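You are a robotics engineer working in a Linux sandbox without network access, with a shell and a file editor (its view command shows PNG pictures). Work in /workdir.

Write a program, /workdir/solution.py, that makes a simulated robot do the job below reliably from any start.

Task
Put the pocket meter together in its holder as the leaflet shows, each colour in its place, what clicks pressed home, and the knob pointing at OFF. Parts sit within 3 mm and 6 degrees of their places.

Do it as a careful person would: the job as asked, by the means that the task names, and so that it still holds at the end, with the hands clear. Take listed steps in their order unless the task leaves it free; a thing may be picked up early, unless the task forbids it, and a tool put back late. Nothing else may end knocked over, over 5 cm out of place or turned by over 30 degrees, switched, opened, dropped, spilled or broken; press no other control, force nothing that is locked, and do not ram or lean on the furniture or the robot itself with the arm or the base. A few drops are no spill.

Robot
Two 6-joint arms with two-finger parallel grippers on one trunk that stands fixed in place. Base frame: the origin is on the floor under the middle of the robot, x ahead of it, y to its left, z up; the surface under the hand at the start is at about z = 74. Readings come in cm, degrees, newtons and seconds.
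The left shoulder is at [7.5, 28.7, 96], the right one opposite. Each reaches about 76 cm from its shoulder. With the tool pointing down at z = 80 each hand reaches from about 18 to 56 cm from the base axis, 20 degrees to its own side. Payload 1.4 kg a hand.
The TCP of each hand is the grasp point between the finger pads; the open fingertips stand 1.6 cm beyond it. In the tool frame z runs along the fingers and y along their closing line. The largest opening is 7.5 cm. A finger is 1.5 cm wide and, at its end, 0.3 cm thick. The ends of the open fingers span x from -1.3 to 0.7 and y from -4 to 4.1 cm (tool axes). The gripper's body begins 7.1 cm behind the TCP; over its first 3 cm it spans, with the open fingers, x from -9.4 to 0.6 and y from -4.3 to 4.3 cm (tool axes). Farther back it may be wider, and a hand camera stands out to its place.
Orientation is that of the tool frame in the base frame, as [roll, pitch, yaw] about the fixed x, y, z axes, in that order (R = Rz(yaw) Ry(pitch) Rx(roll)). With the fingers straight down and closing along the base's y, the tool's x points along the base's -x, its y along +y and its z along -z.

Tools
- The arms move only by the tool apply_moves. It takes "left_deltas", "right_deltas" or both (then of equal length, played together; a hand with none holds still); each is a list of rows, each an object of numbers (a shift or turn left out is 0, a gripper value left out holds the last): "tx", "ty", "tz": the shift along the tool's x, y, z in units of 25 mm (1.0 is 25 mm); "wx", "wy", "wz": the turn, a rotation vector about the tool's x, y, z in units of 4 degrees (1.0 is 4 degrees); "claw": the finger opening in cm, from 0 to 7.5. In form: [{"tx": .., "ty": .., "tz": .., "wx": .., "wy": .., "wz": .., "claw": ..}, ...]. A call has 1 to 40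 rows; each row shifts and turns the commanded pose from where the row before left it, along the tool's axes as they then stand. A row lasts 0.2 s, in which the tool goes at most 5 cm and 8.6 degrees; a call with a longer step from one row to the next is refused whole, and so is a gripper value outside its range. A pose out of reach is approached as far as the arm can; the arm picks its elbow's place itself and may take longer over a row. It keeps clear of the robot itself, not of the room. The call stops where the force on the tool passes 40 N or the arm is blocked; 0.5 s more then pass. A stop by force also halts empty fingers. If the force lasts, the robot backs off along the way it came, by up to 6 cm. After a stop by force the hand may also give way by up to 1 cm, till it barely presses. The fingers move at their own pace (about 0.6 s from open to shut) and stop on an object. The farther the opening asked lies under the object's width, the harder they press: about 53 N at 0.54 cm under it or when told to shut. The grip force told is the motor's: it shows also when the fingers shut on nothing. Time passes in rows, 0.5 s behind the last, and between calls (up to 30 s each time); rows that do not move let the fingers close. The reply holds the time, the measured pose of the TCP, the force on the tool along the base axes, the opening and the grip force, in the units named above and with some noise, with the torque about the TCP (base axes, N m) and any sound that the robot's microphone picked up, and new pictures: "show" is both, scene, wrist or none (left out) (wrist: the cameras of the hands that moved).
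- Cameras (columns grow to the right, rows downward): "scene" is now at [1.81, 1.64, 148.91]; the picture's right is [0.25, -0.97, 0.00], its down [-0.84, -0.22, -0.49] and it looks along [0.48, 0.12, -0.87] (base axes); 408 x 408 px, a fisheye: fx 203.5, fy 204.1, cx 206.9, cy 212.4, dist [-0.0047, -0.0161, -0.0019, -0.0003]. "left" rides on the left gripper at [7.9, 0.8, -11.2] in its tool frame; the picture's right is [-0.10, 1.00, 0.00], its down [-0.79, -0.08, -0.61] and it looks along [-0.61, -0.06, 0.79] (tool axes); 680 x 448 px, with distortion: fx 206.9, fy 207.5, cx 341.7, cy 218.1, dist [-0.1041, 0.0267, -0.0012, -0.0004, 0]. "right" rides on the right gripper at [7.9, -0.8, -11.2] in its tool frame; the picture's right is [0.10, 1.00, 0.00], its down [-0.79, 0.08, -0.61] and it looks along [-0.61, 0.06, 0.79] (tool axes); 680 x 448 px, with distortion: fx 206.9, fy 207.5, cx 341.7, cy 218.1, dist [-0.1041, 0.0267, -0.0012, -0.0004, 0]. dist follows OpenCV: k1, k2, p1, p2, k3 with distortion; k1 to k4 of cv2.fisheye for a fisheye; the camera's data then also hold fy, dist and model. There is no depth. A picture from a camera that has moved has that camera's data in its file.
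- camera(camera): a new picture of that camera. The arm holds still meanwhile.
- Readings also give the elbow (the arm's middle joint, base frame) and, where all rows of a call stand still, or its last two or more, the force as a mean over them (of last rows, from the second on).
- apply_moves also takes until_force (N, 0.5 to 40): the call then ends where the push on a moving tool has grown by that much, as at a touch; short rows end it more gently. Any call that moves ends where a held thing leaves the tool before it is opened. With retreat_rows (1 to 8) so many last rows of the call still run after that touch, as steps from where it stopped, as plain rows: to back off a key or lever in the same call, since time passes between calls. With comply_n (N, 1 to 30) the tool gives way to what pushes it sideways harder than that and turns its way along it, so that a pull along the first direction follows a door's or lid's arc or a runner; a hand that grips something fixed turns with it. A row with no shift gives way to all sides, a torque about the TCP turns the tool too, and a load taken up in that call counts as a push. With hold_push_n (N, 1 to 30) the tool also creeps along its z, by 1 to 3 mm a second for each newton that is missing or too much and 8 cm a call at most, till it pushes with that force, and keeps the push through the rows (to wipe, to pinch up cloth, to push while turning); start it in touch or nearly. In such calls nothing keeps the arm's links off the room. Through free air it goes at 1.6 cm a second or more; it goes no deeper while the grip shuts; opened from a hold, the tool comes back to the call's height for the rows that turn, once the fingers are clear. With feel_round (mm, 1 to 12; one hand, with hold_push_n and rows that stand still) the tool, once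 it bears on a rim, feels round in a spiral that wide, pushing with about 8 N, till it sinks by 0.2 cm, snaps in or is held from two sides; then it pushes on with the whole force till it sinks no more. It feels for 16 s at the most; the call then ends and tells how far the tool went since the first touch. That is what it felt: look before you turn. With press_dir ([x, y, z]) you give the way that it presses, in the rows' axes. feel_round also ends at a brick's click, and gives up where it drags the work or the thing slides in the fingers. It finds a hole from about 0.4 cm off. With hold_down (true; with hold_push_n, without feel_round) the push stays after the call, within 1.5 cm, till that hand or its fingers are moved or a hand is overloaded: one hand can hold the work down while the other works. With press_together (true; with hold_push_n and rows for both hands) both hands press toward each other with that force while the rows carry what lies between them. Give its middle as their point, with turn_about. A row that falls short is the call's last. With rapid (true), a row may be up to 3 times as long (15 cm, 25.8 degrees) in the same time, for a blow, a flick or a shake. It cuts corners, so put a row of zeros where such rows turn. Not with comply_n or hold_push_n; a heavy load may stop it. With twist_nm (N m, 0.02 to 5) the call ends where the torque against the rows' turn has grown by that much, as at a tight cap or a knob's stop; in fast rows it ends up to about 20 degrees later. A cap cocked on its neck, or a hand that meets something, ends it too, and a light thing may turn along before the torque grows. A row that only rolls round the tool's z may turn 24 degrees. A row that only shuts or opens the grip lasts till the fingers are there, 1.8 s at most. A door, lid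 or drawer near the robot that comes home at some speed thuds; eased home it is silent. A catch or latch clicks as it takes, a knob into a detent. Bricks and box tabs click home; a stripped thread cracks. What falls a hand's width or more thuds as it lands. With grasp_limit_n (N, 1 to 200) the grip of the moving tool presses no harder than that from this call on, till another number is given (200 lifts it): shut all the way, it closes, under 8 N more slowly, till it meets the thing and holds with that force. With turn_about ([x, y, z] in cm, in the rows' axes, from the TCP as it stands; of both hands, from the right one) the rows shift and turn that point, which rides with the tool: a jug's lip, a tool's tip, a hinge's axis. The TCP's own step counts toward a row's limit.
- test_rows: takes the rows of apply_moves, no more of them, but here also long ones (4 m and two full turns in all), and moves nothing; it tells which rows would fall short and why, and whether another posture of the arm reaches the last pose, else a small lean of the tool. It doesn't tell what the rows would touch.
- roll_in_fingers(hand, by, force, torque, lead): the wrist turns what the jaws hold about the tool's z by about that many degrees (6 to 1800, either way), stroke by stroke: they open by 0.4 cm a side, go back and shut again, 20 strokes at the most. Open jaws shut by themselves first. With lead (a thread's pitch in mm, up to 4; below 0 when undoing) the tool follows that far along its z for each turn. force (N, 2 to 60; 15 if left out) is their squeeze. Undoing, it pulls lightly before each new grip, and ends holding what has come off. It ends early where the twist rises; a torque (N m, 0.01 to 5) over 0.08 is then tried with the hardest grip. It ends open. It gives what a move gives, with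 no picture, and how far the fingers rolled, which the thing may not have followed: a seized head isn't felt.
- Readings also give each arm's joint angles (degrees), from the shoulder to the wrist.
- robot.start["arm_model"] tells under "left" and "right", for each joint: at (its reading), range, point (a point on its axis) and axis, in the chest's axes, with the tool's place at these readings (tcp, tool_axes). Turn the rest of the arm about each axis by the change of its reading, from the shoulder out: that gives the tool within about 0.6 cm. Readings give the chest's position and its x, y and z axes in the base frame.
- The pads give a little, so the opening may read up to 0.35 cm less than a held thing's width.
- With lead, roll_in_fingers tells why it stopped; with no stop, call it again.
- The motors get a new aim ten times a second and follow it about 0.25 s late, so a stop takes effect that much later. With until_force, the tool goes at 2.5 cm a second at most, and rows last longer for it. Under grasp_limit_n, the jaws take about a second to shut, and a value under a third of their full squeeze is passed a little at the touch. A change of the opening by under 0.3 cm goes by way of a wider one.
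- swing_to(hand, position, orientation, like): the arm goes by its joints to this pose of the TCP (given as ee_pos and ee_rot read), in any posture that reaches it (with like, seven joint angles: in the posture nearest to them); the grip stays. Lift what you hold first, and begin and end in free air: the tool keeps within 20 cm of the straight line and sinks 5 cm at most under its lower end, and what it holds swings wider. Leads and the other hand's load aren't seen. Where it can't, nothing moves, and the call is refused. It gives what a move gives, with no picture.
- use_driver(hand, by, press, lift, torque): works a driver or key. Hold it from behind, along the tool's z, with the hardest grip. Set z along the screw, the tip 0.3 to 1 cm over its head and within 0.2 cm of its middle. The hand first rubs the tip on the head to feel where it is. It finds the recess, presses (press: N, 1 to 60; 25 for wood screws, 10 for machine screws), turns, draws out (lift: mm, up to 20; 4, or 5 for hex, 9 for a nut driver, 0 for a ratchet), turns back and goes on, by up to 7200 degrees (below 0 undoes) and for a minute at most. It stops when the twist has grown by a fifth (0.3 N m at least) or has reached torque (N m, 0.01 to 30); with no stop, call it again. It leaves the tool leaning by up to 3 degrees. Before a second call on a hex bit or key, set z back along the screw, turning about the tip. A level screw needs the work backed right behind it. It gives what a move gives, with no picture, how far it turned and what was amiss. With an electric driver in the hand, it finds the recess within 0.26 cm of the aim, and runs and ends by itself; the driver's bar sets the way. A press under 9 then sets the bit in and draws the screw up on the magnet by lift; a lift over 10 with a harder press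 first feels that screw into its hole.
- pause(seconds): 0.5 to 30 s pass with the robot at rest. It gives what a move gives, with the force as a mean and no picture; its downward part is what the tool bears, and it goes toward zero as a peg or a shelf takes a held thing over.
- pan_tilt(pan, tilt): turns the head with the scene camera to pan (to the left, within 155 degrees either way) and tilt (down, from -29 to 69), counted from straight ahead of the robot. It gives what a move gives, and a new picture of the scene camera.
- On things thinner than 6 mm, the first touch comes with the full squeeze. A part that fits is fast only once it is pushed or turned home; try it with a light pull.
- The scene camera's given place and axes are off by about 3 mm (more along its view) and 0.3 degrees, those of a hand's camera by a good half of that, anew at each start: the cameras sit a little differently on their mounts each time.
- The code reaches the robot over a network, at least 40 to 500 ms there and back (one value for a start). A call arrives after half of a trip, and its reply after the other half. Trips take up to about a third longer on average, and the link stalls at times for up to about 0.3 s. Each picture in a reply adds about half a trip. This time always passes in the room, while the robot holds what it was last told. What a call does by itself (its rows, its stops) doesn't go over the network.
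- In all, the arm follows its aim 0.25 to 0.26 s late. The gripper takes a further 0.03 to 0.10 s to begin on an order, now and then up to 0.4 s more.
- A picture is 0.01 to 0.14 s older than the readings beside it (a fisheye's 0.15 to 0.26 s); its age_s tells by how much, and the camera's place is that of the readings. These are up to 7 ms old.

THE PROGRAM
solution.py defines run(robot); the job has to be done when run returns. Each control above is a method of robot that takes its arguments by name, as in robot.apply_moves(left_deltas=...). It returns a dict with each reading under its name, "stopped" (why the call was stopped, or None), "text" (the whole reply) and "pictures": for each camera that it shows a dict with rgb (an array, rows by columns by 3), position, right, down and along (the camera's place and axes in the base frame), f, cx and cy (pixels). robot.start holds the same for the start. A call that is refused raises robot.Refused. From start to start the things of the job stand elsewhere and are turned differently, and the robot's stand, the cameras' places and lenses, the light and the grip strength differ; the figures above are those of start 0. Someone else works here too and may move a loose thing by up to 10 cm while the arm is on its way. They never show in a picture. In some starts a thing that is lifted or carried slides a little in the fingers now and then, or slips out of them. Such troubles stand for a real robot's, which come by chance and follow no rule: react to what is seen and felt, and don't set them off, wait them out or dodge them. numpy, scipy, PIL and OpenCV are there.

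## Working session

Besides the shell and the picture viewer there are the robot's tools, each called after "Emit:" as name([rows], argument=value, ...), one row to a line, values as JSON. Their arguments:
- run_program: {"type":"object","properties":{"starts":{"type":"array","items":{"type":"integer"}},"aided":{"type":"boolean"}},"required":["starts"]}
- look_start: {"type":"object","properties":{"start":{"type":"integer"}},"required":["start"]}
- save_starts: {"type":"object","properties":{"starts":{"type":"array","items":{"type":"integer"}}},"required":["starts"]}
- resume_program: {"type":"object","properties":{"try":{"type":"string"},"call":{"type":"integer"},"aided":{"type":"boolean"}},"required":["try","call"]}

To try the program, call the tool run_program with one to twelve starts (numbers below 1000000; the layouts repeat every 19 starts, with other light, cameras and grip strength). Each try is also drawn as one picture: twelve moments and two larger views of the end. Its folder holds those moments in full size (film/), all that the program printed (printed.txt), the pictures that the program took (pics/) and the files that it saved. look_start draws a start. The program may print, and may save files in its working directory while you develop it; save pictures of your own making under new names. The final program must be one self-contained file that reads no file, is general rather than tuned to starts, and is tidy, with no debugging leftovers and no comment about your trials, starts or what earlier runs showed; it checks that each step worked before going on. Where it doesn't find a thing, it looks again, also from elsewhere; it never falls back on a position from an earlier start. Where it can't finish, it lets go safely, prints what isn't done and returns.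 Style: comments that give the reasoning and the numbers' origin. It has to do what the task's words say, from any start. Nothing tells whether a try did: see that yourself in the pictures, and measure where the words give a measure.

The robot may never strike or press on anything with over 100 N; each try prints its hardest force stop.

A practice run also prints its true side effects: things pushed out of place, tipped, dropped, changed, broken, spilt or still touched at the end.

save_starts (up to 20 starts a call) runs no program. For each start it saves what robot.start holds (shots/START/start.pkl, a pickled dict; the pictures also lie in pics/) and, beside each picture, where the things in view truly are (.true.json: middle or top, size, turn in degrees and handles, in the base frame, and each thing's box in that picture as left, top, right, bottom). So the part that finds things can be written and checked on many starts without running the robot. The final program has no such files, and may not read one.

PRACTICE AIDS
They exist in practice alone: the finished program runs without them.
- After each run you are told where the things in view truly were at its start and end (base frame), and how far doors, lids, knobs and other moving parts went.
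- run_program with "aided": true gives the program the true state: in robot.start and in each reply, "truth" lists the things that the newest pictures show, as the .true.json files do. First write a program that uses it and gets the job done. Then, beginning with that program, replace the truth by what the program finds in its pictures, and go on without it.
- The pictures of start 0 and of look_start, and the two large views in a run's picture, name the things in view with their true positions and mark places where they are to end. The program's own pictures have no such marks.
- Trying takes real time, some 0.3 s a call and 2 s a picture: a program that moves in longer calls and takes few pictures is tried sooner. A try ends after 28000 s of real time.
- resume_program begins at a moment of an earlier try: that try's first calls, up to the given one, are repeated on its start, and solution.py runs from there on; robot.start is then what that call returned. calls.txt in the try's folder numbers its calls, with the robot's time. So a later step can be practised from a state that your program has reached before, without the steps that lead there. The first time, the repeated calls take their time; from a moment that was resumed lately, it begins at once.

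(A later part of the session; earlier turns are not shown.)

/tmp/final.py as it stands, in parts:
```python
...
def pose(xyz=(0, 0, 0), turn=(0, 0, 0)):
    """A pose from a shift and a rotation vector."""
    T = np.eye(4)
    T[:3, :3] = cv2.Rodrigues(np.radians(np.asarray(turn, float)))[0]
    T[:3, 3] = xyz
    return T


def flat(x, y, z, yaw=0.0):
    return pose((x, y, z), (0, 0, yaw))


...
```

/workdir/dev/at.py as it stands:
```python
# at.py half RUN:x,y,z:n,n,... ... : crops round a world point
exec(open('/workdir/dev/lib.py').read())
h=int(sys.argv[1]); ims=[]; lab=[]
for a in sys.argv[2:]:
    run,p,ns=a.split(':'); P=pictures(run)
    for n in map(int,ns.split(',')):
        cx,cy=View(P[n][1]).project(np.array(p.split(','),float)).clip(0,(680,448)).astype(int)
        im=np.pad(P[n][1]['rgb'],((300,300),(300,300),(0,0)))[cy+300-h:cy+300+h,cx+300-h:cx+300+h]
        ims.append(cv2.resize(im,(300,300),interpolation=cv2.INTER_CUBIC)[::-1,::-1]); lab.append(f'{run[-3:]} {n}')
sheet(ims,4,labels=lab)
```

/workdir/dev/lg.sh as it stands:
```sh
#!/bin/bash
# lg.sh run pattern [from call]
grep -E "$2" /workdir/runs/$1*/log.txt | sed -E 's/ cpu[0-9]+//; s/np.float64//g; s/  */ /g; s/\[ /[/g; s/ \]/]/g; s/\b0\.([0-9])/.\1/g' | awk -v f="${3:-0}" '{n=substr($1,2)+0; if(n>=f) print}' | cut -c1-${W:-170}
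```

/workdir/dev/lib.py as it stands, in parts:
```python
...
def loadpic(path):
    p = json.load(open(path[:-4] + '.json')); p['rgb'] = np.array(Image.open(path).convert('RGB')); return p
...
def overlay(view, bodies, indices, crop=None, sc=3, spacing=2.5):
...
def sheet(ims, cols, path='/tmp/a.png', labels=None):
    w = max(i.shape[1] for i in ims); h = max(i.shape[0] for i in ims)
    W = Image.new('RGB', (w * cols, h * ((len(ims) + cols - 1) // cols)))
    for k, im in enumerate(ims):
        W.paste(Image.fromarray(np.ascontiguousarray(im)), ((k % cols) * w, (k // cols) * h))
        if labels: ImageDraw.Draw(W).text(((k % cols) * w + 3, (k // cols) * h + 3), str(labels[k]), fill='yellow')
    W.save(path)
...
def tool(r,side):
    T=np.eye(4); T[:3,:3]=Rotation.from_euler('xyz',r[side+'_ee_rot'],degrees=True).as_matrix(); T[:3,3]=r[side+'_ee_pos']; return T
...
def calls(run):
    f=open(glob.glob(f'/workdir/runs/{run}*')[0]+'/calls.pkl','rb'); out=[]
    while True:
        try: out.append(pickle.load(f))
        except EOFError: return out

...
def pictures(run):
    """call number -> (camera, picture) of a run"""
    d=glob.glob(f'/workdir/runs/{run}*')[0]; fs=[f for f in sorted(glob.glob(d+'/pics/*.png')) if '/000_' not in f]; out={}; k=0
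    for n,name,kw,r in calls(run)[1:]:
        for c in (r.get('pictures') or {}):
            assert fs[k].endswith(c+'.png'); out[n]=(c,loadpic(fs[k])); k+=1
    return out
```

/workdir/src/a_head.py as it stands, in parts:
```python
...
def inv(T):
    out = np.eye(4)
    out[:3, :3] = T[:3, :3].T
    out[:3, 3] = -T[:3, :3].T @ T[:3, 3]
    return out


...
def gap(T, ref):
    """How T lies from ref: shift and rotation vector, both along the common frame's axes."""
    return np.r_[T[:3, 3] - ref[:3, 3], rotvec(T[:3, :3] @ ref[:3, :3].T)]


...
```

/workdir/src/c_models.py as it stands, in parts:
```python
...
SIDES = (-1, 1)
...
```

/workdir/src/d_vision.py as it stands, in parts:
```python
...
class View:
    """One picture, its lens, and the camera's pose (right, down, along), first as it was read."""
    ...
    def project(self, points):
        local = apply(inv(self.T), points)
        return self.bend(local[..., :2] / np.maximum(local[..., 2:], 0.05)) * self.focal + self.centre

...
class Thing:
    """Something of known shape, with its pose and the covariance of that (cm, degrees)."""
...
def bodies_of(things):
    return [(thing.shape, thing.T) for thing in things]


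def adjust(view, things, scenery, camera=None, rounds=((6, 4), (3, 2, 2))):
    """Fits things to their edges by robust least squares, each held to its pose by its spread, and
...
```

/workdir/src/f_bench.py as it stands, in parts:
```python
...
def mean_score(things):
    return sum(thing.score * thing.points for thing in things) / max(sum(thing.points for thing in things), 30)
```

View /tmp/a.png

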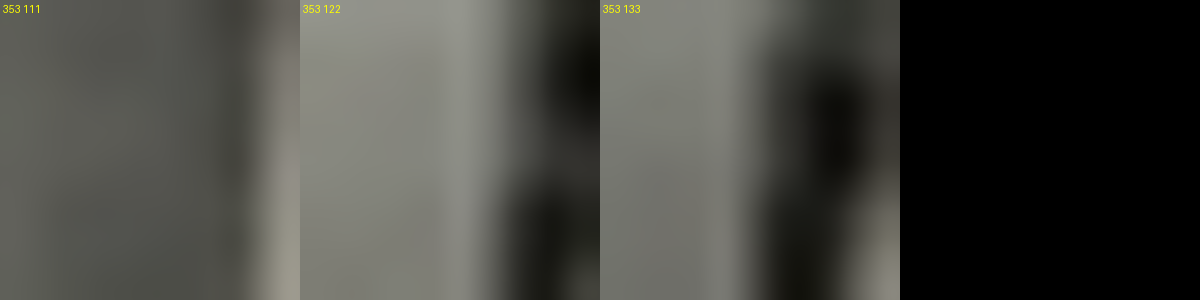

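```bash
cd /workdir && export OMP_NUM_THREADS=1 OPENBLAS_NUM_THREADS=1 && python dev/at.py 45 044_start353:40.6,-15.1,75.9:16,74,76,87,111,122,133,142 && echo ok; cat src/g_plan.py
```

```text
ok


# ---------------------------------------------------------------- where each part belongs, and how it is held

NO_CATCH, LIGHT, STIFF = 0, 12, 22      # N; light catches take at 3 to 7, stiff ones at up to 17


class Part:
    """base, seat: the thing that it goes on, and where on that
    entry: how far above its seat it first meets something that it must fit
    point, depth: its spot between the pads, and how far the fingertips reach below that
    widths: its width for each yaw of the hand that has faces to grip
    catch: how hard it may be pressed to make it click
    shifts: how far along its faces the fingers may be set to seat it
    snag: up to what height it may hang inside its seat, on a rib, a spring or an end stop"""

    def __init__(self, base, seat, entry, point, depth, widths, catch, shifts=(0,), snag=0.0):
        self.base, self.seat, self.entry, self.catch = base, pose(seat), entry, catch
        self.point, self.depth, self.widths, self.shifts = point, depth, widths, [(x, 0, 0) for x in shifts]
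        # It is on the rim if it stays higher than `mouth` under a push, or than `brim` under a touch.
        self.mouth = snag or entry * (0.4 if catch else 0.8)
        self.brim = self.mouth + 0.15 * bool(snag)

    def tool(self, yaw, lean, shift):
        """The tool's pose in the part's frame. The more it leans, the nearer the part lies to the
        fingertips' lower corner, so that the pads still cover it."""
        x = 0.008 * lean
        drop = (0.6 - abs(x)) * abs(np.sin(np.radians(lean)))
        z = FINGER[0, 0] - (self.depth - drop) / np.cos(np.radians(lean))
        return flat(*self.point, yaw) @ hand(shift, 0, lean) @ pose((-x, 0, -z))


def both_ways(wide, long):
    return {0: wide, 90: long, 180: wide, 270: long}


def all_round(diameter):
    return dict.fromkeys(range(0, 360, 15), diameter)


# In the leaflet's order, with its colours and sides.
PARTS = {
    'battery': Part('holder', (-3.0, 0, 0.81), 2.25, (0, 0, 1.25), 0.55, both_ways(4.9, 2.62), STIFF, snag=1.8),
    'board': Part('holder', (0, 0, 2.62), 0.45, (0.6, 0, 0.7), 0.4, all_round(0.68), NO_CATCH),
    'white fuse': Part('board', (-3.39, 1.3, 0.56), 0.45, (0, 0, 0.31), 0.27, both_ways(0.6, 3.2), STIFF, (0, -0.07, -0.14), snag=0.52),
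    'orange fuse': Part('board', (-3.39, -1.3, 0.56), 0.45, (0, 0, 0.31), 0.27, both_ways(0.6, 3.2), STIFF, (0, -0.07, -0.14), snag=0.52),
    'white button': Part('board', (6.6, 1.3, 1.0), 0.56, (0, 0, 0.85), 0.45, all_round(1.08), LIGHT),
    'black button': Part('board', (6.6, -1.3, 1.0), 0.56, (0, 0, 0.85), 0.45, all_round(1.08), LIGHT),
    'rotor': Part('board', (0.6, 0, 0.18), 0.95, (0, 0, 0.97), 0.42, all_round(1.55), NO_CATCH),
    'display': Part('board', (4.2, 0, 0.16), 0.35, (0, 0, 0.95), 0.35, both_ways(4.4, 2.4), NO_CATCH),
    'front shell': Part('holder', (0, 0, 2.8), 0.85, (0, 0, 1.2), 0.6, {0: 6.0, 180: 6.0}, STIFF),
    'knob': Part('front shell', (0.58, 0, 1.15), 0.65, (0, 0, 1.7), 0.42, both_ways(0.9, 2.8), LIGHT),
    'black collar': Part('front shell', (-6.6, 1.3, 1.8), 0.62, (0, 0, 0.65), 0.35, all_round(1.56), LIGHT),
    'red collar': Part('front shell', (-6.6, -1.3, 1.8), 0.62, (0, 0, 0.65), 0.35, all_round(1.56), LIGHT),
}
# Places that the parts boards keep for a part: board, spot, entry, and the steps in which it may be turned there.
BERTHS = {'knob': ('mat', (*RING, 0.88), 0.68, 15), 'board': ('tray', (0, -4.5, 1.8), 0, 180),
          'front shell': ('tray', (0, 4.2, 0.8), 0, 180)}
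LEANS = (-24, -18, -12, -6, 0, 8, 16, 24, 30, 36, 41)
TRAVEL = TABLE + 7.5        # the finished meter, the tallest thing in the way, stands 6.1 high
RELAY_COST = 12             # what setting a part down on the way counts for, against cramped grips
MARGINS, MARGIN_COSTS = (0, 0.08, 0.16, 0.24, 0.32), (np.inf, 20, 8, 3, 1, 0)
# The fingers look 1.2 cm wide at their rounded ends, but touch things as if they were 1.4.
FINGER_POINTS = np.array([(x, y, z) for a, b, count in ((0, 1, 14), (1, 2, 8))
                          for z, x0, x1, y0, y1 in np.linspace(FINGER[a], FINGER[b], count)
                          for x in np.linspace(x0 - 0.08, x1 + 0.1, 9) for y in (y0, y1)])
# Edges of the gripper's body, the camera and the wrist.
HAND_POINTS = np.array([(x, s * y, z) for s in np.linspace(-1, 1, 5) for x, y, z in
                        ((-9.4, 5.0, -6.5), (0.9, 5.0, -6.5), (-9.4, 6.5, -12), (10.5, 3.0, -9.5), (-9.4, 4.5, -22))])


def symmetries(name):
    return range(0, 360, 15 if name in ROUND else 180 if name in TWO_WAY else 360)


def seat_of(bench, name):
    """Where a part belongs, turned as nearly as it may be to how it lies now."""
    seat = bench[PARTS[name].base].T @ PARTS[name].seat
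    turn = yaw_of(inv(seat) @ bench[name].T)
    return seat @ flat(0, 0, 0, turn - wrap(turn, symmetries(name).step))


def apart(thing, seat):
    """How far a thing's farthest point lies beside or above its seat; below it, the fault is the picture's."""
    off = apply(thing.T, thing.shape.points) - apply(seat, thing.shape.points)
    return np.linalg.norm(np.maximum(off, (-np.inf, -np.inf, 0)), axis=1).max()


def unseated(bench, name):
    """Whether a part has left its seat; on the rim, one of its edges lies over 4 mm too high."""
    return name in PARTS and apart(bench[name], seat_of(bench, name)) > 0.35


def entered(bench, name):
    """Whether a part that clicks lies past the rim of its seat, so that it only wants pressing."""
    off = gap(inv(seat_of(bench, name)) @ bench[name].T, np.eye(4))
    # A fuse stays in a clip by the length of its cap; once out of it, it slopes by 18 degrees.
    along, slant = (0.55, 13) if name in FUSES else (0.35, 20)
    return PARTS[name].catch > 0 and norm(off[:2] / (along, 0.35)) < 1 and off[2] < PARTS[name].brim and norm(off[3:]) < slant


def aloft(T, bodies):
    """The tool's pose raised so that hand and load clear all on the table."""
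    return raised(T, max(0, TRAVEL - min(apply(T @ own, shape.points)[:, 2].min() for shape, own in bodies)))


def relief(bodies, xs, ys):
    """Heights above the table over a grid."""
    points = np.stack(np.meshgrid(xs, ys, [0], indexing='ij'), -1).reshape(-1, 3)
    return np.maximum(heights(bodies, points) - TABLE, -9).reshape(len(xs), len(ys))


def round_patch(radius):
    return cv2.getStructuringElement(cv2.MORPH_ELLIPSE, (2 * round(radius) + 1,) * 2)


class Site:
    """A pose of a part, and what it costs to have a hand on it there. The surroundings are kept
    as heights along the part's own upright, since that is the way the fingers come and go."""
    CELL, HALF = 0.08, 80

    def __init__(self, bench, name, T, entry=0.0, seat=False):
        self.name, self.part, self.T, self.entry, self.seat = name, PARTS[name], T, entry, seat
        self.bench, self.strains, self.squeezes, self.shunned = bench, {}, {}, []
        level = flat(0, 0, TABLE) @ inv(T)
        steps = self.CELL * np.arange(-self.HALF, self.HALF + 1)
        top = relief([(thing.shape, level @ thing.T) for thing in bench.things.values() if thing.name != name], steps, steps)
        # The fingertips may touch what the part lies on; from all else they keep a margin.
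        self.reliefs = [cv2.dilate(np.where(top > 0.1, top + min(margin, 0.1), top - 0.1), round_patch(margin / self.CELL))
                        for margin in MARGINS]

    def cost(self, arm, grip, *widths):
        """For a grip (yaw, lean, shift), with the fingers at each of some openings."""
        if (arm, grip) not in self.strains:
            self.strains[arm, grip] = self.strain(arm, self.part.tool(*grip)) + 8 * self.shunned.count(grip[:2])
        if np.isinf(self.strains[arm, grip]):
            return np.inf
        for width in widths:
            if (grip, width) not in self.squeezes:
                self.squeezes[grip, width] = self.squeeze(self.part.tool(*grip), width)
        return self.strains[arm, grip] + max(self.squeezes[grip, width] for width in widths)

    def squeeze(self, H, width):
        points = apply(H, np.vstack([(FINGER_POINTS + (0, width / 2, 0)) * (1, side, 1) for side in SIDES]))
        i, j = (points[:, :2] / self.CELL + self.HALF).round().astype(int).clip(0, 2 * self.HALF).T
        return MARGIN_COSTS[sum((points[:, 2] > top[i, j]).all() for top in self.reliefs)]

    def strain(self, arm, H):
        """An arm likes room to its joints' limits, a bent elbow and a straight wrist. For a hard
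        press its command goes some 2 cm down and back, and there it needs room as well."""
        T = self.T @ H
        room = arm.room(T)
        if room < 3:
            return np.inf
        room = min(room, arm.room(aloft(T, [(SHAPES[self.name], inv(H))])) + 2)
        if room < 3 or self.bench.clearance(apply(T, HAND_POINTS)) < 1.0:
            return np.inf
        q = arm.joints(T)
        hemmed = self.seat and self.part.catch == STIFF and arm.room(pose((-2, 0, -2)) @ T) < 0
        return (8 * hemmed + (max(0, 14 - room) / 4) ** 2 + (max(0, 65 - q[2]) / 15) ** 2
                + (q[5] / 70) ** 2 + ((q[4] - 90) / 25) ** 2)


class Plan:
    """The cheapest way for one arm to take a part at one site and to put it down at another,
    where it lies turned against them by `turns`. On the way the hand's lean changes by `tip`.
    makeshift: the fingers may take it off its middle, and by its upper edge alone
    H: the tool's pose in the part's frame; origin, goal: the part's poses before and after
    final: the goal is the part's seat; entered: it is in there already and only wants pressing"""
    final = entered = False
    setbacks = 0

    def __init__(self, arms, source, target, turns=(0, 0), tip=0, yaws=None, makeshift=False):
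        part, self.cost, self.source, self.target, self.origin = source.part, np.inf, source, target, source.T
        along, up = (4.0, 0.9) if source.name == 'front shell' else (0.25 * min(part.widths.values()), 0.8 * part.depth)
        shifts = list(itertools.product((0, -along, along), [0], (0, up))) if makeshift else part.shifts
        for arm, lean, shift in itertools.product(arms, LEANS, shifts):
            # At about 12 degrees of lean the wrist stands right over the fingertips.
            own = ((lean - 12) / 12) ** 2 + 3 * norm(shift)
            for yaw in yaws or part.widths:
                grip, width = ((yaw + turns[0]) % 360, lean, shift), part.widths[yaw]
                taking, spare = min((price + source.cost(arm, grip, width, width + spare), spare)
                                    for spare, price in ((1.0, 0), (0.7, 1), (0.4, 4)))
                if own + taking >= self.cost:
                    continue
                putting, spin = min((target.cost(arm, ((yaw + turns[1] + spin) % 360, lean + tip, shift), width + 0.2), spin)
                                    for spin in symmetries(source.name))
                if own + taking + putting < self.cost:
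                    self.cost, self.arm, self.H = own + taking + putting, arm, part.tool(yaw, lean, shift)
                    self.grip, self.spin = grip, flat(0, 0, 0, turns[1] + spin)
                    self.goal, self.width, self.opening = target.T @ self.spin, width, width + spare
                    self.info = (arm.side, round(self.cost, 1), 'yaw', round(yaw_of(source.T) + yaw) % 360, round(yaw_of(self.goal) + yaw) % 360, 'lean', lean, spare, shift, self.goal[:3, 3].round(1))  #DBG

    def set_aside(self, bench):
        """Makes its goal another level spot that suits the grip as it has come to be, or else the part's old place."""
        choices = [(50, self.source, inv(self.source.T) @ self.origin)]
        for extra, site, turn in resting_places(bench, self.source.name):
            spin = flat(0, 0, 0, turn)
            H = spin @ inv(self.arm.grip)
            if norm(gap(site.T, self.target.T)[:2]) > 3:
                choices.append((extra + site.strain(self.arm, H) + site.squeeze(H, self.width + 0.5), site, spin))
        _, self.target, self.spin = min(choices, key=lambda choice: choice[0])
        self.final = self.entered = False
        self.goal, self.setbacks = self.target.T @ self.spin, 0


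def resting_places(bench, name, count=5):
    """Free level spots on the table or the parts boards, first those that both arms reach best,
    as (extra cost, site, turn). Outside its ring the knob balances on its stem."""
    cell = 0.25
    xs, ys = np.arange(24, 58, cell), np.arange(-22, 26, cell)
    top = relief(bodies_of([thing for thing in bench.things.values() if thing.name != name]), xs, ys)
    patch = round_patch((np.hypot(*SHAPES[name].size[:2]) / 2 + 0.7) / cell)
    free = (cv2.dilate(top, patch) - cv2.erode(top, patch, borderValue=-9) < 0.05) & (top > -0.1) & (top < 0.9)
    spots = []
    for i, j in sorted(np.argwhere(free), key=lambda ij: np.hypot(xs[ij[0]] - 39, 0.7 * ys[ij[1]])):
        if len(spots) < count and all(np.hypot(xs[i] - x, ys[j] - y) > 5 for x, y, _ in spots):
            spots.append((xs[i], ys[j], TABLE + top[i, j]))
    places = [(10 * (name == 'knob'), Site(bench, name, pose(spot)), 15) for spot in spots]
    if name in BERTHS:
        support, spot, entry, step = BERTHS[name]
        berth = bench[support].T @ pose(spot)
        others = bodies_of([thing for thing in bench.loose() if thing.name != name])
        if heights(others, underside(SHAPES[name], berth)).max() < TABLE:
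            places.append((0, Site(bench, name, berth, entry), step))
    return [(extra, site, turn) for extra, site, step in places for turn in range(0, 360, step)]


def righting_plan(bench, arms, shunned):
    """A battery on its side or back is taken by its ends and set down on an edge, from where it tips
    on to its next face. It has to be rolled past its balance: by 33 degrees from a side, 57 from its back."""
    lying, shape = bench['battery'].T, SHAPES['battery']
    level = flat(*apply(lying, shape.middle), np.degrees(np.arctan2(-lying[0, 1], lying[1, 1]))) @ pose(-shape.middle)
    source = Site(bench, 'battery', level, 0.7)
    source.shunned = shunned
    wanted = [48 * np.sign(lying[2, 0])] if tilt_of(lying) < 135 else [66, -66]
    # Where no arm can roll it, it is first carried as it lies to the middle of their reach.
    for rolls, count in ((wanted, 12), ([0], 3)):
        plan, roll = min(((Plan(arms, source, place, (0, turn), sense * roll, [yaw]), roll)
                          for _, place, turn in resting_places(bench, 'battery', count)
                          for roll in rolls for yaw, sense in ((0, -1), (180, 1))), key=lambda entry: entry[0].cost)
        if np.isfinite(plan.cost):
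            rolled = plan.goal @ pose(turn=(0, roll, 0)) @ inv(level) @ lying
            plan.origin, plan.H = lying, inv(lying) @ level @ plan.H
            plan.goal = raised(rolled, plan.goal[2, 3] - apply(rolled, shape.points)[:, 2].min())
            return plan
    raise Failure('no arm can turn it over')


def make_plan(bench, arms, name, shunned=()):
    """Straight to the seat if that comes easy; else to a place where the part can be taken anew.
    shunned: the (yaw, lean) of grips that have failed on it."""
    if name == 'battery' and tilt_of(bench[name].T) > 60:
        return righting_plan(bench, arms, shunned)
    part = PARTS[name]
    source = Site(bench, name, bench[name].T, 0.7, entered(bench, name))
    source.shunned = shunned
    seat = Site(bench, name, bench[part.base].T @ part.seat, part.entry, True)
    best = Plan(arms, source, source if source.seat else seat)
    # The tilt of a small part that leans is known too roughly for a seat, so it is better laid flat first.
    best.final, best.entered, least = True, source.seat, best.cost + 30 * (tilt_of(source.T) > 5 and name in ON_MAT)
    for makeshift, bearable in ((False, RELAY_COST + 2), (True, 45)):
        for extra, place, turn in resting_places(bench, name) if least > bearable and not best.entered else ():
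            if turn < symmetries(name).step:
                first = Plan(arms, source, place, (0, turn), makeshift=makeshift)
                if first.cost + extra + RELAY_COST < least:
                    total = first.cost + extra + RELAY_COST + Plan(arms, place, seat, (turn, 0)).cost
                    if total < least:
                        best, least = first, total
    best.total = least  #DBG
    if np.isinf(least):
        raise Failure('no arm can take it from where it lies')
    return best
```

View /tmp/a.png

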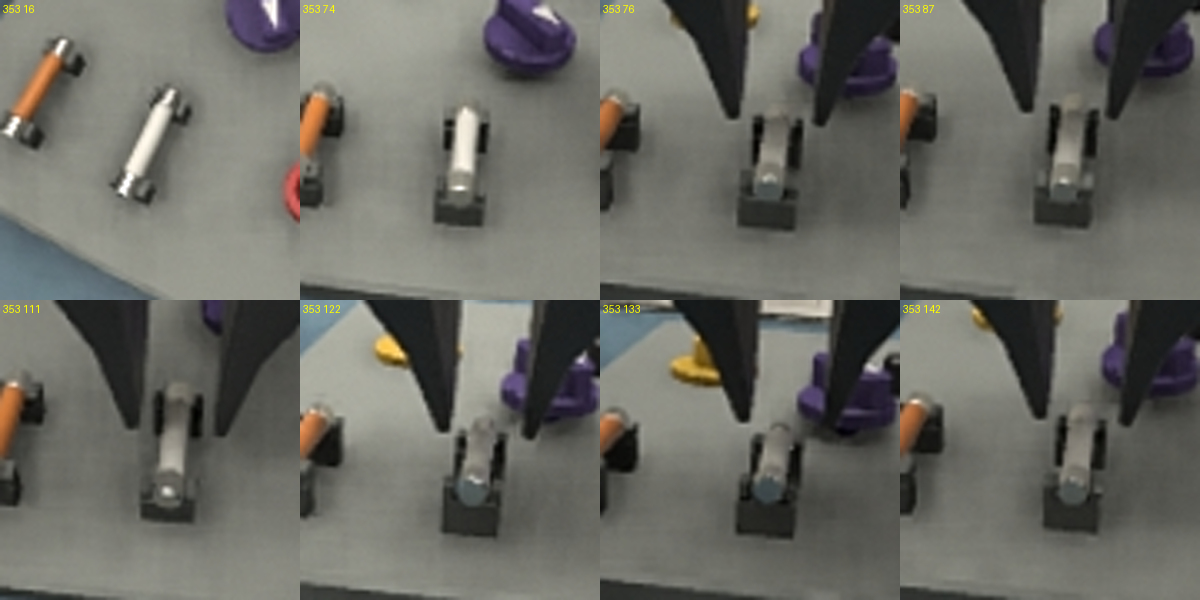

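```bash
cd /workdir && ls runs | tail -3 && head -c 600 solution.py && grep -c DBG solution.py
```

```text
044_start344
044_start353
044_start363
import contextlib
import copy
import itertools
import re

import cv2
import numpy as np
from scipy.linalg import block_diag
from scipy.ndimage import gaussian_filter1d
from scipy.spatial import ConvexHull
from scipy.spatial.transform import Rotation


# ---------------------------------------------------------------- poses (4 x 4; cm and degrees)

def pose(xyz=(0, 0, 0), turn=(0, 0, 0)):
    """A pose from a shift and a rotation vector."""
    T = np.eye(4)
    T[:3, :3] = cv2.Rodrigues(np.radians(np.asarray(turn, float)))[0]
    T[:3, 3] = xyz
    return T


def flat(x, y, z, yaw=0.0):
    re38
```

```bash
cd /workdir && export OMP_NUM_THREADS=1 OPENBLAS_NUM_THREADS=1 && cat src/e_arm.py; W=200 dev/lg.sh 044_start353 'mount|grip |down|trimmed'; cat dev/replay.py
```

```text
# ---------------------------------------------------------------- the arms
# Six joints: shoulder pan and lift, elbow, wrist pitch, yaw and roll. Lengths and ranges are those
# of robot.start['arm_model'], but the elbow is kept 14 degrees short of stretched.

LIMITS = np.array([(-148, 173), (-88, 118), (28, 175), (-88, 88), (2, 178), (-118, 118)], float)
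UPPER_ARM, FOREARM, BEND = 26.4, np.hypot(24.5, 6.0), np.arctan2(6.0, 24.5)
WRIST_TO_TOOL = pose((0, 0, 0), (0, 90, 0)) @ pose((4.4, 0, 16.63))

# Measured on the arms, for each joint. A motor stays where it is while its command lies within
# FRICTION (degrees) of SAG from it. Once it slides, it comes to rest SCATTER from where it should.
FRICTION = np.array([0.4, 1.55, 0.9, 0.7, 0.75, 0.7])
SAG = np.array([0, -0.27, -0.25, 0.15, 0, 0])
SCATTER = np.array([0.1, 0.15, 0.3, 0.2, 0.1, 0.1])
PLAY = np.array([0.2, 0, 0, 0, 0, 0])       # how far a motor may stray without taking its link along
TRAILING = np.array([0, 0, 0, 0.7, 0.7, 0.7])       # rows of its speed that it trails beyond the common delay
STIFFNESS = np.array([140, 140, 140, 17.5, 17.5, 17.5])     # N cm a degree
LIFT, PITCH, YAW, ROLL = 1, 3, 4, 5
ONLY_LIFT, DOWN = np.eye(6)[LIFT], -np.eye(3)[2]

# What sets the true hand apart from its readings: the motors' zeros (6), a shift of the whole arm
# (3), and a rest that holds only near the posture where it was seen (6).
REST = np.array([0.15, 0.15, 0.15, 0.3, 0.3, 0.3])
ERROR_SIZES = np.r_[np.full(6, 2.0), np.full(3, 1.0), REST]


def shoulder(sign):
    return np.array([6.0, 30.0 * sign, 96.0])


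def forward(sign, q):
    pitch = q[1] + q[2] - 90 + q[3]
    a, b, c = np.radians(q[1]), np.radians(q[1] + q[2]) - BEND, np.radians(pitch)
    out = 2 + UPPER_ARM * np.sin(a) + FOREARM * np.sin(b) + 7.4 * np.cos(c)
    up = UPPER_ARM * np.cos(a) + FOREARM * np.cos(b) - 7.4 * np.sin(c)
    return (flat(*shoulder(sign), -sign * q[0]) @ pose((out, 0, up), (0, pitch, 0))
            @ flat(0, 0, 0, sign * (q[4] - 90)) @ pose(turn=(-sign * q[5], 0, 0)) @ WRIST_TO_TOOL)


def inverse(sign, T):
    """The joint angles for a pose of the tool; beyond reach the elbow comes out stretched."""
    wrist = T @ inv(WRIST_TO_TOOL)
    x, y, z = wrist[:3, 3] - shoulder(sign)
    pan = np.degrees(np.arctan2(y, x))
    M = flat(0, 0, 0, -pan) @ wrist
    pitch, yaw, roll = np.arctan2(-M[2, 0], M[0, 0]), np.arcsin(np.clip(M[1, 0], -1, 1)), np.arctan2(-M[1, 2], M[1, 1])
    out, up = np.hypot(x, y) - 2 - 7.4 * np.cos(pitch), z + 7.4 * np.sin(pitch)
    fold = np.arccos(np.clip((out ** 2 + up ** 2 - UPPER_ARM ** 2 - FOREARM ** 2) / (2 * UPPER_ARM * FOREARM), -1, 1))
    lift = np.arctan2(out, up) - np.arctan2(FOREARM * np.sin(fold), UPPER_ARM + FOREARM * np.cos(fold))
    return np.r_[-sign * pan, np.degrees([lift, fold + BEND, pitch + np.pi / 2 - lift - fold - BEND,
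                                         np.pi / 2 + sign * yaw, -sign * roll])]


def slopes(function, x):
    """How a pose changes with each of the numbers that it depends on."""
    T = function(x)
    return np.array([gap(function(x + 0.01 * e), T) / 0.01 for e in np.eye(len(x))]).T


def hand(xyz, yaw=0.0, lean=0.0):
    """A pose of the tool: fingers down, tips leaning out towards yaw, the camera on the other side."""
    return flat(*xyz, yaw) @ pose(turn=(0, 180 - lean, 0))


def hand_bodies(width):
    return [(SHAPES[side], flat(0, side * width / 2, 0)) for side in SIDES] + [(SHAPES['palm'], np.eye(4))]


def raised(T, by):
    return flat(0, 0, by) @ T


def eased(count):
    """Shares of a way, for a move that starts and ends gently."""
    s = np.arange(1, count + 1) / count
    return s - 0.6 * np.sin(2 * np.pi * s) / (2 * np.pi)


class Interrupted(Exception):
    """A move did not go as commanded."""


class Dropped(Interrupted):
    """The load has left the fingers."""


class Arm:
    """One arm. Poses that go in and out are true ones, as far as its camera has taught it."""

    def __init__(self, robot, side):
        self.robot, self.side, self.sign = robot, side, 1 if side == 'left' else -1
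        self.errors, self.spread = np.zeros(15), np.diag(ERROR_SIZES ** 2)
        self.sag, self.drag = SAG.copy(), np.zeros(6)       # drag: friction beyond what was expected
        self.angles = np.delete(robot.start[side + '_joint angles'], 2)
        self.held = self.grip = None    # the thing in the fingers, and its pose in the tool's frame
        self.snapped = False            # whether the last thing heard was a part clicking home
        self.astray = False             # whether a move has stopped or fallen short since the last swing
        self.take(robot.start)
        self.aim, self.seen_at = forward(self.sign, self.motors), self.angles
        self.mount = self.find_mount(View(robot.start['pictures'][side]))

    def find_mount(self, view):
        """The camera's pose in the tool's frame, corrected by where the fingers show."""
        view.T = inv(self.aim) @ view.T
        fingers = [Thing(side, flat(0, side * self.width / 2, 0)) for side in SIDES]
        backdrop = Thing('table', pose((0, 0, 12), (180, 0, 0)))
        adjust(view, fingers, [Thing('palm', np.eye(4)), backdrop], (view.T, 0.2 ** 2 * np.eye(6)))
        log('mount', self.side, view.T[:3, 3], mean_score(fingers))  #DBG
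        return view.T

    def bodies(self):
        """Hand and load in the tool's frame."""
        return hand_bodies(self.width) + ([(self.held.shape, self.grip)] if self.held else [])

    # ---- readings and true poses

    def take(self, reply):
        """Notes a reply. The joint angles are rounded to 0.1 degrees, so the tool's place refines them."""
        self.listen(reply)
        q = np.delete(reply[self.side + '_joint angles'], 2)
        weighted = 5 * slopes(lambda q: forward(self.sign, q), q)[:3]
        miss = 5 * (reply[self.side + '_ee_pos'] - forward(self.sign, q)[:3, 3])
        self.motors = q + np.linalg.solve(weighted.T @ weighted + np.eye(6), weighted.T @ miss)
        self.angles = np.clip(self.angles, self.motors - PLAY, self.motors + PLAY)
        self.width = reply[self.side + '_gripper_width']
        self.reply = reply  #DBG

    def listen(self, reply):
        for sound in re.findall('snap|pop', reply.get('heard', '')):
            self.snapped = sound == 'snap'

    def fade(self, q):
        return np.exp(-0.5 * (norm(q - self.seen_at) / 20) ** 2)

    def place(self, q=None, errors=None):
        """The tool's true pose, now or at other joint angles."""
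        errors = self.errors if errors is None else errors
        q = self.angles if q is None else q
        return nudge(pose(errors[6:9]) @ forward(self.sign, q + errors[:6]), errors[9:] * self.fade(q))

    def load(self):
        return self.place() @ self.grip

    def joints(self, T):
        """The joint angles at which the tool truly has the pose T."""
        T = pose(-self.errors[6:9]) @ T
        rest = self.errors[9:] * self.fade(inverse(self.sign, T) - self.errors[:6])
        return inverse(self.sign, nudge(T, -rest)) - self.errors[:6]

    def room(self, T):
        """Degrees left to the nearest joint limit. None are left where camera or gripper would come near
        the space that the robot keeps free round its stand (x < 19, z < 87 as read) and shoulder (10 cm)."""
        q = self.joints(T)
        points = apply(forward(self.sign, q), [self.mount[:3, 3], (-9.4, 4.3, -7.1), (-9.4, -4.3, -7.1)])
        free = ((points[:, 0] > 20.5) | (points[:, 2] > 88.2)) & (np.linalg.norm(points - shoulder(self.sign), axis=1) > 13)
        return min((q - LIMITS[:, 0]).min(), (LIMITS[:, 1] - q).min()) if free.all() else -5.0

    def picture(self):
        """A picture, the camera's expected pose and its covariance: the first half of a Kalman step."""
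        reply = self.robot.camera(camera=self.side)
        self.listen(reply)
        view = View(reply['pictures'][self.side])
        keep = np.r_[np.ones(9), np.full(6, self.fade(self.angles))]
        self.errors, self.spread = self.errors * keep, self.spread * np.outer(keep, keep)
        self.spread[9:, 9:] += np.diag(REST ** 2 * (1.1 - keep[9:] ** 2))
        self.seen_at = self.angles
        self.effect = slopes(lambda errors: self.place(errors=errors) @ self.mount, self.errors)
        view.T, view.spread = self.place() @ self.mount, self.effect @ self.spread @ self.effect.T
        view.riders = [(shape, inv(self.mount) @ T) for shape, T in self.bodies()]
        return view

    def learn(self, view):
        """The second half: takes in where the picture puts the camera."""
        expected = self.effect @ self.spread @ self.effect.T
        gain = self.spread @ self.effect.T @ np.linalg.inv(expected)
        for _ in range(2):
            self.errors = self.errors + gain @ gap(view.T, self.place() @ self.mount)
        self.spread = self.spread - gain @ (expected - view.spread) @ gain.T

    # ---- moving

    def send(self, commands, claw=None, **options):
        """Commands the motors through angles, one set a row, or more rows where a step is too long."""
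        rows, aims = [], []
        commands = [np.r_[q[:PITCH], np.clip(q, *LIMITS.T)[PITCH:]] for q in commands]
        for aim in [forward(self.sign, q) for q in commands] or [self.aim]:
            step = gap(aim, self.aim)
            count = int(max(norm(step[:3]) / 4.8, norm(step[3:]) / 8.3)) + 1
            for _ in range(count):
                local = np.r_[step[:3] @ self.aim[:3, :3] / 2.5, step[3:] @ self.aim[:3, :3] / 4] / count
                rows.append(dict(zip(('tx', 'ty', 'tz', 'wx', 'wy', 'wz'), map(float, local.round(6)))))
                self.aim = nudge(self.aim, step / count)
                aims.append(self.aim)
        if claw is not None:
            rows[0]['claw'] = float(np.clip(claw, 0, 7.5))
        for first in range(0, len(rows), 40):
            reply = self.robot.apply_moves(**{self.side + '_deltas': rows[first:first + 40]}, **options)
            self.take(reply)
            if reply['stopped']:
                self.aim, self.astray = forward(self.sign, self.motors), True       # a stop sets the command to about the reading
                raise (Dropped if 'left the tool' in reply['stopped'] else Interrupted)(reply['stopped'])
            short = re.search(r'out of reach.*?row (\d+)', reply['text'])
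            if short:       # the call has ended at that row, and its command stands
                self.aim, self.astray = aims[first + int(short[1]) - 1], True
                raise Interrupted('a pose was out of reach')

    def swing(self, T):
        """Through free air by the robot's own planner. This also tells the command anew, which rows
        can't: they are steps, and their errors add up by some millimetres in a hundred calls."""
        self.sag = SAG.copy() if self.astray else self.sag
        q = self.joints(T) + self.sag
        aim = forward(self.sign, q)
        angles = Rotation.from_matrix(aim[:3, :3]).as_euler('xyz', degrees=True)
        self.take(self.robot.swing_to(hand=self.side, position=aim[:3, 3].tolist(), orientation=angles.tolist(),
                                      like=np.insert(q, 2, 0).tolist()))
        self.aim, self.astray = aim, False

    def friction(self):
        """The shoulder's friction grows with the load that it bears."""
        return FRICTION + self.drag + 0.96 * (np.sin(np.radians(self.motors[LIFT])) - 0.7) * ONLY_LIFT

    def follow(self, path, free=True, **options):
        """Takes the joints through a list of angles. One that is to turn is commanded ahead by its
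        friction. The others get the command at which friction holds them best, and so do all at the
        end of a move through free air; what that move is missed by is made good in later ones."""
        before, sense, commands = self.angles, np.zeros(6), []
        for last, q in zip([before] + path + path[-1:], path + path[-1:] * 2):
            sense = np.clip(sense + (q - last) / 0.05, -1, 1)
            commands.append(q + self.sag + sense * self.friction() + TRAILING * (q - last))
        self.send(commands + [q + self.sag] * free, **options)
        self.angles = np.where(np.abs(sense) == 1, self.motors, self.angles)
        miss = q - self.angles
        log('    follow', self.side, len(commands), 'step', q - before, 'miss', miss, 'sag', self.sag, 'drag', self.drag)  #DBG
        if free and np.abs(miss).max() < 2.5:       # a greater miss is no matter of friction
            stuck = (np.ptp([before] + path, axis=0) < 1.5) & (np.abs(self.angles - before) < 0.05)     # it lacked more than it shows
            lack = np.clip(miss + stuck * sense * SCATTER, -0.8, 0.8) * (np.abs(sense) == 1)
            self.sag = np.clip(self.sag + 0.2 * lack, SAG - 1.3, SAG + 1.3)
            self.drag = np.clip(self.drag + 0.12 * lack * sense, -0.6 * FRICTION, FRICTION)

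    def line(self, start, end, pace):
        """Joint angles along a straight way, at most `pace` cm a row. The hand turns about the
        upright in the sense that the wrist's range allows, so that a level load stays level.
        Where that turn would swing the wrist out of reach, the way bows inwards or upwards."""
        q0, q1 = self.joints(start), self.joints(end)
        between = [forward(self.sign, q0 + s * (q1 - q0)) for s in np.linspace(0, 1, 7)]
        yaw = sum(yaw_of(b @ inv(a)) for a, b in zip(between, between[1:]))
        yaw += wrap(yaw_of(end @ inv(start)) - yaw)
        step = gap(nudge(end, np.array([0, 0, 0, 0, 0, -yaw])), start)
        count = int(1.6 * max(norm(step[:3]) / pace, np.hypot(norm(step[3:]), yaw) / (2 * pace))) + 1
        inwards = (shoulder(self.sign) - start[:3, 3]) * (1, 1, 0)
        bows = [size * way for size in (0, 2, 4, 7, 10) for way in (inwards / norm(inwards), -DOWN)]
        for bow in bows * int(abs(yaw) > 10) + bows[:1]:
            poses = [nudge(nudge(start, s * step), np.r_[bow * np.sin(np.pi * s), 0, 0, s * yaw]) for s in eased(count)]
            if min(map(self.room, poses)) > min(2, self.room(start) - 0.5, self.room(end) - 0.5):
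                break
        return [self.joints(T) for T in poses]

    def through(self, poses, pace=4.0, **options):
        """Straight from pose to pose. A joint that would turn by less than it scatters is left alone."""
        q = self.angles
        path = [q for a, b in zip([self.place()] + poses, poses) for q in self.line(a, b, pace)]
        needed = np.ptp([q] + path, axis=0) > 1.5 * SCATTER
        self.follow([np.where(needed, angles, q) for angles in path], **options)

    def turns_to(self, T, frame, heading):
        """The turns of shoulder and wrist that bring a frame on the tool to T's place and, if it is
        off by more than `heading` degrees, to its yaw. The elbow, which scatters most, has no part."""
        q = self.angles
        J, miss = slopes(lambda q: self.place(q) @ frame, q), gap(T, self.place() @ frame)
        rows, joints = [0, 1, 2, 5], [LIFT, PITCH, YAW, ROLL]
        count = 4 if abs(miss[5]) > heading else 3
        turns = np.zeros(6)
        turns[joints[:count]] = np.linalg.solve(J[np.ix_(rows[:count], joints[:count])], miss[rows[:count]])
        return turns, np.abs(turns) * np.linalg.norm(J[:3], axis=0)

    def trim(self, T, frame, within, heading, rise=np.inf):
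        """Pulses single joints, each till what it can put right is under `within` cm (the shoulder:
        under `rise`). The others stay put meanwhile. Tells whether anything had to move."""
        for count in range(10):
            turns, shifts = self.turns_to(T, frame, heading)
            limits = np.array([np.inf, rise, np.inf, within, within, 0]) * (1 + 0.1 * count)
            log('   trim', turns, shifts)  #DBG
            if not (shifts > limits).any():
                break
            self.follow([self.angles + turns * (shifts > limits)])
        return count > 0

    def push(self, about, force):
        """How far beyond the angles `about` the motors must be commanded to push with a force."""
        return force @ slopes(self.place, about)[:3] / np.radians(1) / STIFFNESS

    def sink(self, T, entry, force):
        """Lowers the load to T and pushes lightly. Till the load is past `entry` the shoulder turns alone,
        which can't scatter it sideways; then the wrist keeps its way straight. Gives the angles at T."""
        q = self.angles
        J = slopes(lambda q: self.place(q) @ self.grip, q)[:3]
        inside = q + ONLY_LIFT * (T[2, 3] + max(entry - 0.15, 0) - self.load()[2, 3]) / J[2, LIFT]
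        home = inside.copy()
        home[[LIFT, PITCH]] += np.linalg.lstsq(J[:, [LIFT, PITCH]], gap(T, self.place(inside) @ self.grip)[:3], rcond=None)[0]
        stops = [q, inside, home, home + self.push(home, force * DOWN) * ONLY_LIFT]
        self.follow([q for a, b in zip(stops, stops[1:]) for q in np.linspace(a, b, int(abs(b - a)[LIFT] / 0.3) + 2)[1:]], False)
        return home

    def press(self, about, force):
        push, start = self.push(about, force), inverse(self.sign, self.aim)
        end = about + self.sag + push + np.clip(push / 0.1, -1, 1) * self.friction()
        with contextlib.suppress(Interrupted):      # the jolt of a part that shoots home may stop the call
            self.send(list(np.linspace(start, end, 5)[1:]) + [end] * 2)

    def ease(self):
        """Takes a push off but for what friction holds, some 4 N: the least pull would undo a click."""
        self.send([self.angles + self.sag])

    def claw(self, width, **options):
        self.send([], width, **options)
[0 0s] mount left [7.96 .9 -11.23] .84
[0 0s] mount right [7.92 -.63 -11.11] .47
[22 54s] down [-.12 -.11 -.31 -.2 .47 -.05]
[26 60s] trimmed [-.08 -.1 -.06 -.17 .36 -.06]
[28 61s] grip slip [-.11 -0. .02 0. -.2 -0.] fit [-.01 -.04 .01 -.61 .17 -.44] dz [-.07 .01 -.01 -.1 .59 .65]
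[55 110s] down [-0. .06 .04 -.07 .17 .14]
[55 110s] trimmed [-0. .06 .04 -.07 .17 .14]
[57 111s] grip slip [0. -0. .06 -0. -.07 0.] fit [-.03 -.01 -.02 .02 -.51 -.03] dz [.04 .02 0. -.41 -.32 -.01]
[77 146s] down [.07 .16 .11 .01 -.29 .01]
[80 150s] trimmed [.01 .12 .04 -.06 -.16 .02]
[88 160s] down [.25 .16 .23 .17 -.41 .01]
[95 170s] trimmed [.04 .06 -.09 -.14 .19 .1]
[103 181s] down [-.06 .04 -.1 .08 .11 .06]
[104 182s] trimmed [-.05 .04 -.06 .09 .06 .05]
[112 193s] down [.12 .03 -.05 -.11 -.05 .16]
[115 197s] trimmed [.05 .01 -.03 -.15 .11 .16]
[123 208s] down [.11 .07 .05 .16 -.12 -.13]
[126 213s] trimmed [.1 .06 .06 .15 -.11 -.13]
[134 223s] down [.18 .07 .14 .11 -.07 .1]
[135 224s] trimmed [.07 .01 .08 -.07 .24 .1]
[143 234s] down [-.25 -.04 .13 -.29 .78 -.07]
[152 246s] trimmed [.08 .09 -.05 -.02 .1 -.11]
# replay.py RUN : runs the present sources on the recorded replies; saves what each look saw
exec(open('/workdir/dev/lib.py').read())
import copy
run=sys.argv[1]; cs=calls(run); P=pictures(run); d=glob.glob(f'/workdir/runs/{run}*')[0]
class Fake:
    Refused=ValueError
    def __init__(s):
        s.start=cs[0][3]; s.n=0; s.t=0
        for c in ('left','right','scene'): s.start['pictures'][c]=loadpic(f'{d}/pics/000_{c}.png')
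    def __getattr__(s,name):
        def call(**kw):
            s.n+=1; n,nm,k,r=cs[s.n]; assert nm==name and n<int(os.environ.get('UPTO',9999)),(n,nm,name)
            if n in P: r['pictures']={P[n][0]:P[n][1]}
            return r
        return call
REC=Fake(); out={}
def log(*a):
    t=' '.join(str(round(x,2) if isinstance(x,float) else x) for x in a)
    if len(sys.argv)>2 and re.search(sys.argv[2],t) and REC.n>=int((sys.argv+[0])[3]): print(REC.n,re.sub(' +',' ',t).replace('0.','.')[:170])
look=Bench.look
def mylook(self,arm,push=0):
    v=look(self,arm,push)
    if v: out[REC.n]=dict(side=arm.side,motors=arm.motors,angles=arm.angles,push=push,errors=arm.errors,T=v.T,rgb=v.rgb.clip(0,255).astype(np.uint8),pic={k:x for k,x in P[REC.n][1].items() if k!='rgb'},mount=arm.mount,width=arm.width,held=arm.held and arm.held.name,grip=arm.grip,things={k:(t.T,t.seated) for k,t in self.things.items()})
    return v
Bench.look=mylook
bias={m[1]:np.array(m[2].split(),float) for m in re.finditer(r'BIAS (.*?) \[(.*?)\]',open(d+'/log.txt').read())} if os.path.exists(d+'/log.txt') else {}
ins=Job.insert
Job.insert=lambda job,name,plan,offset: ins(job,name,plan,bias.pop(name) if plan.final and name in bias else offset)
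try:
    job=Job(REC); job.survey()
    if os.environ.get('FLIP'): t=job.bench['battery']; t.T=t.T@pose((0,0,1.68),(0,180,0))
    for name in PARTS: job.fit(name)
except Exception as e: print(repr(e))
pickle.dump(out,open(f'/tmp/looks_{run}.pkl','wb')); print(run,len(out))
```

```bash
cd /workdir && export OMP_NUM_THREADS=1 OPENBLAS_NUM_THREADS=1 && grep -H "mount " runs/0{3,4}*/log.txt | sed 's/runs.//; s/.log.txt:\[0 0s\]//' | awk '{print $NF, $0}' | sort -n | head -14 | cut -c1-100; grep -h "mount " runs/0{3,4}*/log.txt | wc -l; cat > /tmp/v.py <<'E'
exec(open('/workdir/dev/lib.py').read())
run='044_start353'; cs=calls(run); P=pictures(run); d='/workdir/runs/'+run
ims=[];lab=[]
def fit(pic,r,side,sig=0.2):
    v=View(pic); v.T=inv(tool(r,side))@v.T; T0=v.T.copy(); w=r[side+'_gripper_width']
    f=[Thing(s,flat(0,s*w/2,0)) for s in SIDES]; sc=[Thing('palm',np.eye(4)),Thing('table',pose((0,0,12),(180,0,0)))]
    adjust(v,f,sc,(v.T,sig**2*np.eye(6))); print(round(w,2),gap(v.T,T0),round(mean_score(f),2), v.project(np.array([0,0,1.5])))
    return overlay(v,bodies_of(f+sc),[0,1],(200,60,480,330),2)
ims.append(fit(loadpic(d+'/pics/000_right.png'),cs[0][3],'right'))
last=cs[0][3]
for n,name,kw,r in cs[1:]:
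    if 'right_ee_pos' in r: last=r
    if n in (14,16,19,21,74,76,85,87,111): 
        print(n,end=' '); im=fit(P[n][1],last,'right')
        if n==16: ims.append(im)
sheet(ims,2)
E
python /tmp/v.py && echo ok
```

```text
0.47 044_start353/log.txt:[0 0s cpu1] mount right [  7.92  -0.63 -11.11] 0.47
0.77 043_start329/log.txt:[0 0s cpu0] mount right [  7.74  -0.79 -11.07] 0.77
0.78 031_start205/log.txt:[0 0s cpu2] mount right [  7.8   -0.86 -11.25] 0.78
0.79 032_start209/log.txt:[0 0s cpu2] mount right [  7.79  -0.66 -11.09] 0.79
0.79 035_start209/log.txt:[0 0s cpu1] mount right [  7.79  -0.66 -11.09] 0.79
0.79 039_start209/log.txt:[0 0s cpu0] mount right [  7.79  -0.66 -11.09] 0.79
0.8 030_start186/log.txt:[0 0s cpu1] mount left [  8.04   0.87 -11.26] 0.8
0.8 032_start210/log.txt:[0 0s cpu2] mount right [  7.88  -0.5  -11.27] 0.8
0.8 032_start214/log.txt:[0 0s cpu2] mount right [  7.67  -0.72 -10.93] 0.8
0.8 033_start229/log.txt:[0 0s cpu1] mount right [  7.97  -0.73 -11.24] 0.8
0.8 034_start264/log.txt:[0 0s cpu1] mount right [  7.73  -0.75 -11.15] 0.8
0.8 035_start214/log.txt:[0 0s cpu1] mount right [  7.67  -0.72 -10.93] 0.8
0.8 036_start186/log.txt:[0 0s cpu1] mount left [  8.04   0.87 -11.26] 0.8
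0.8 036_start214/log.txt:[0 0s cpu1] mount right [  7.67  -0.72 -10.93] 0.8
168
7.48 [ 0.087  0.188  0.167 -0.042  0.084 -0.056] 0.48 [339.925 198.079]
14 7.48 [ 0.115  0.221  0.082 -0.033  0.063 -0.065] 0.44 [339.58  198.097]
16 7.48 [ 0.327  0.264 -0.299 -0.166  0.063 -0.02 ] 0.89 [338.044 197.708]
19 3.63 [ 0.295  0.284 -0.314 -0.096  0.003 -0.059] 0.72 [338.099 198.037]
21 3.63 [ 0.327  0.284 -0.288 -0.173 -0.021 -0.004] 0.72 [338.058 197.862]
74 1.59 [ 0.347  0.234 -0.223 -0.181  0.016 -0.162] 0.91 [338.016 198.036]
76 1.59 [ 0.319  0.231 -0.219 -0.151  0.001 -0.143] 0.8 [338.02 198.02]
85 1.58 [ 0.359  0.216 -0.219 -0.166  0.045 -0.154] 0.9 [338.016 198.028]
87 1.58 [ 0.324  0.213 -0.171 -0.213  0.051 -0.192] 0.82 [337.996 198.003]
111 1.62 [ 0.263  0.225 -0.137 -0.219  0.002 -0.121] 0.86 [337.977 197.875]
ok
```

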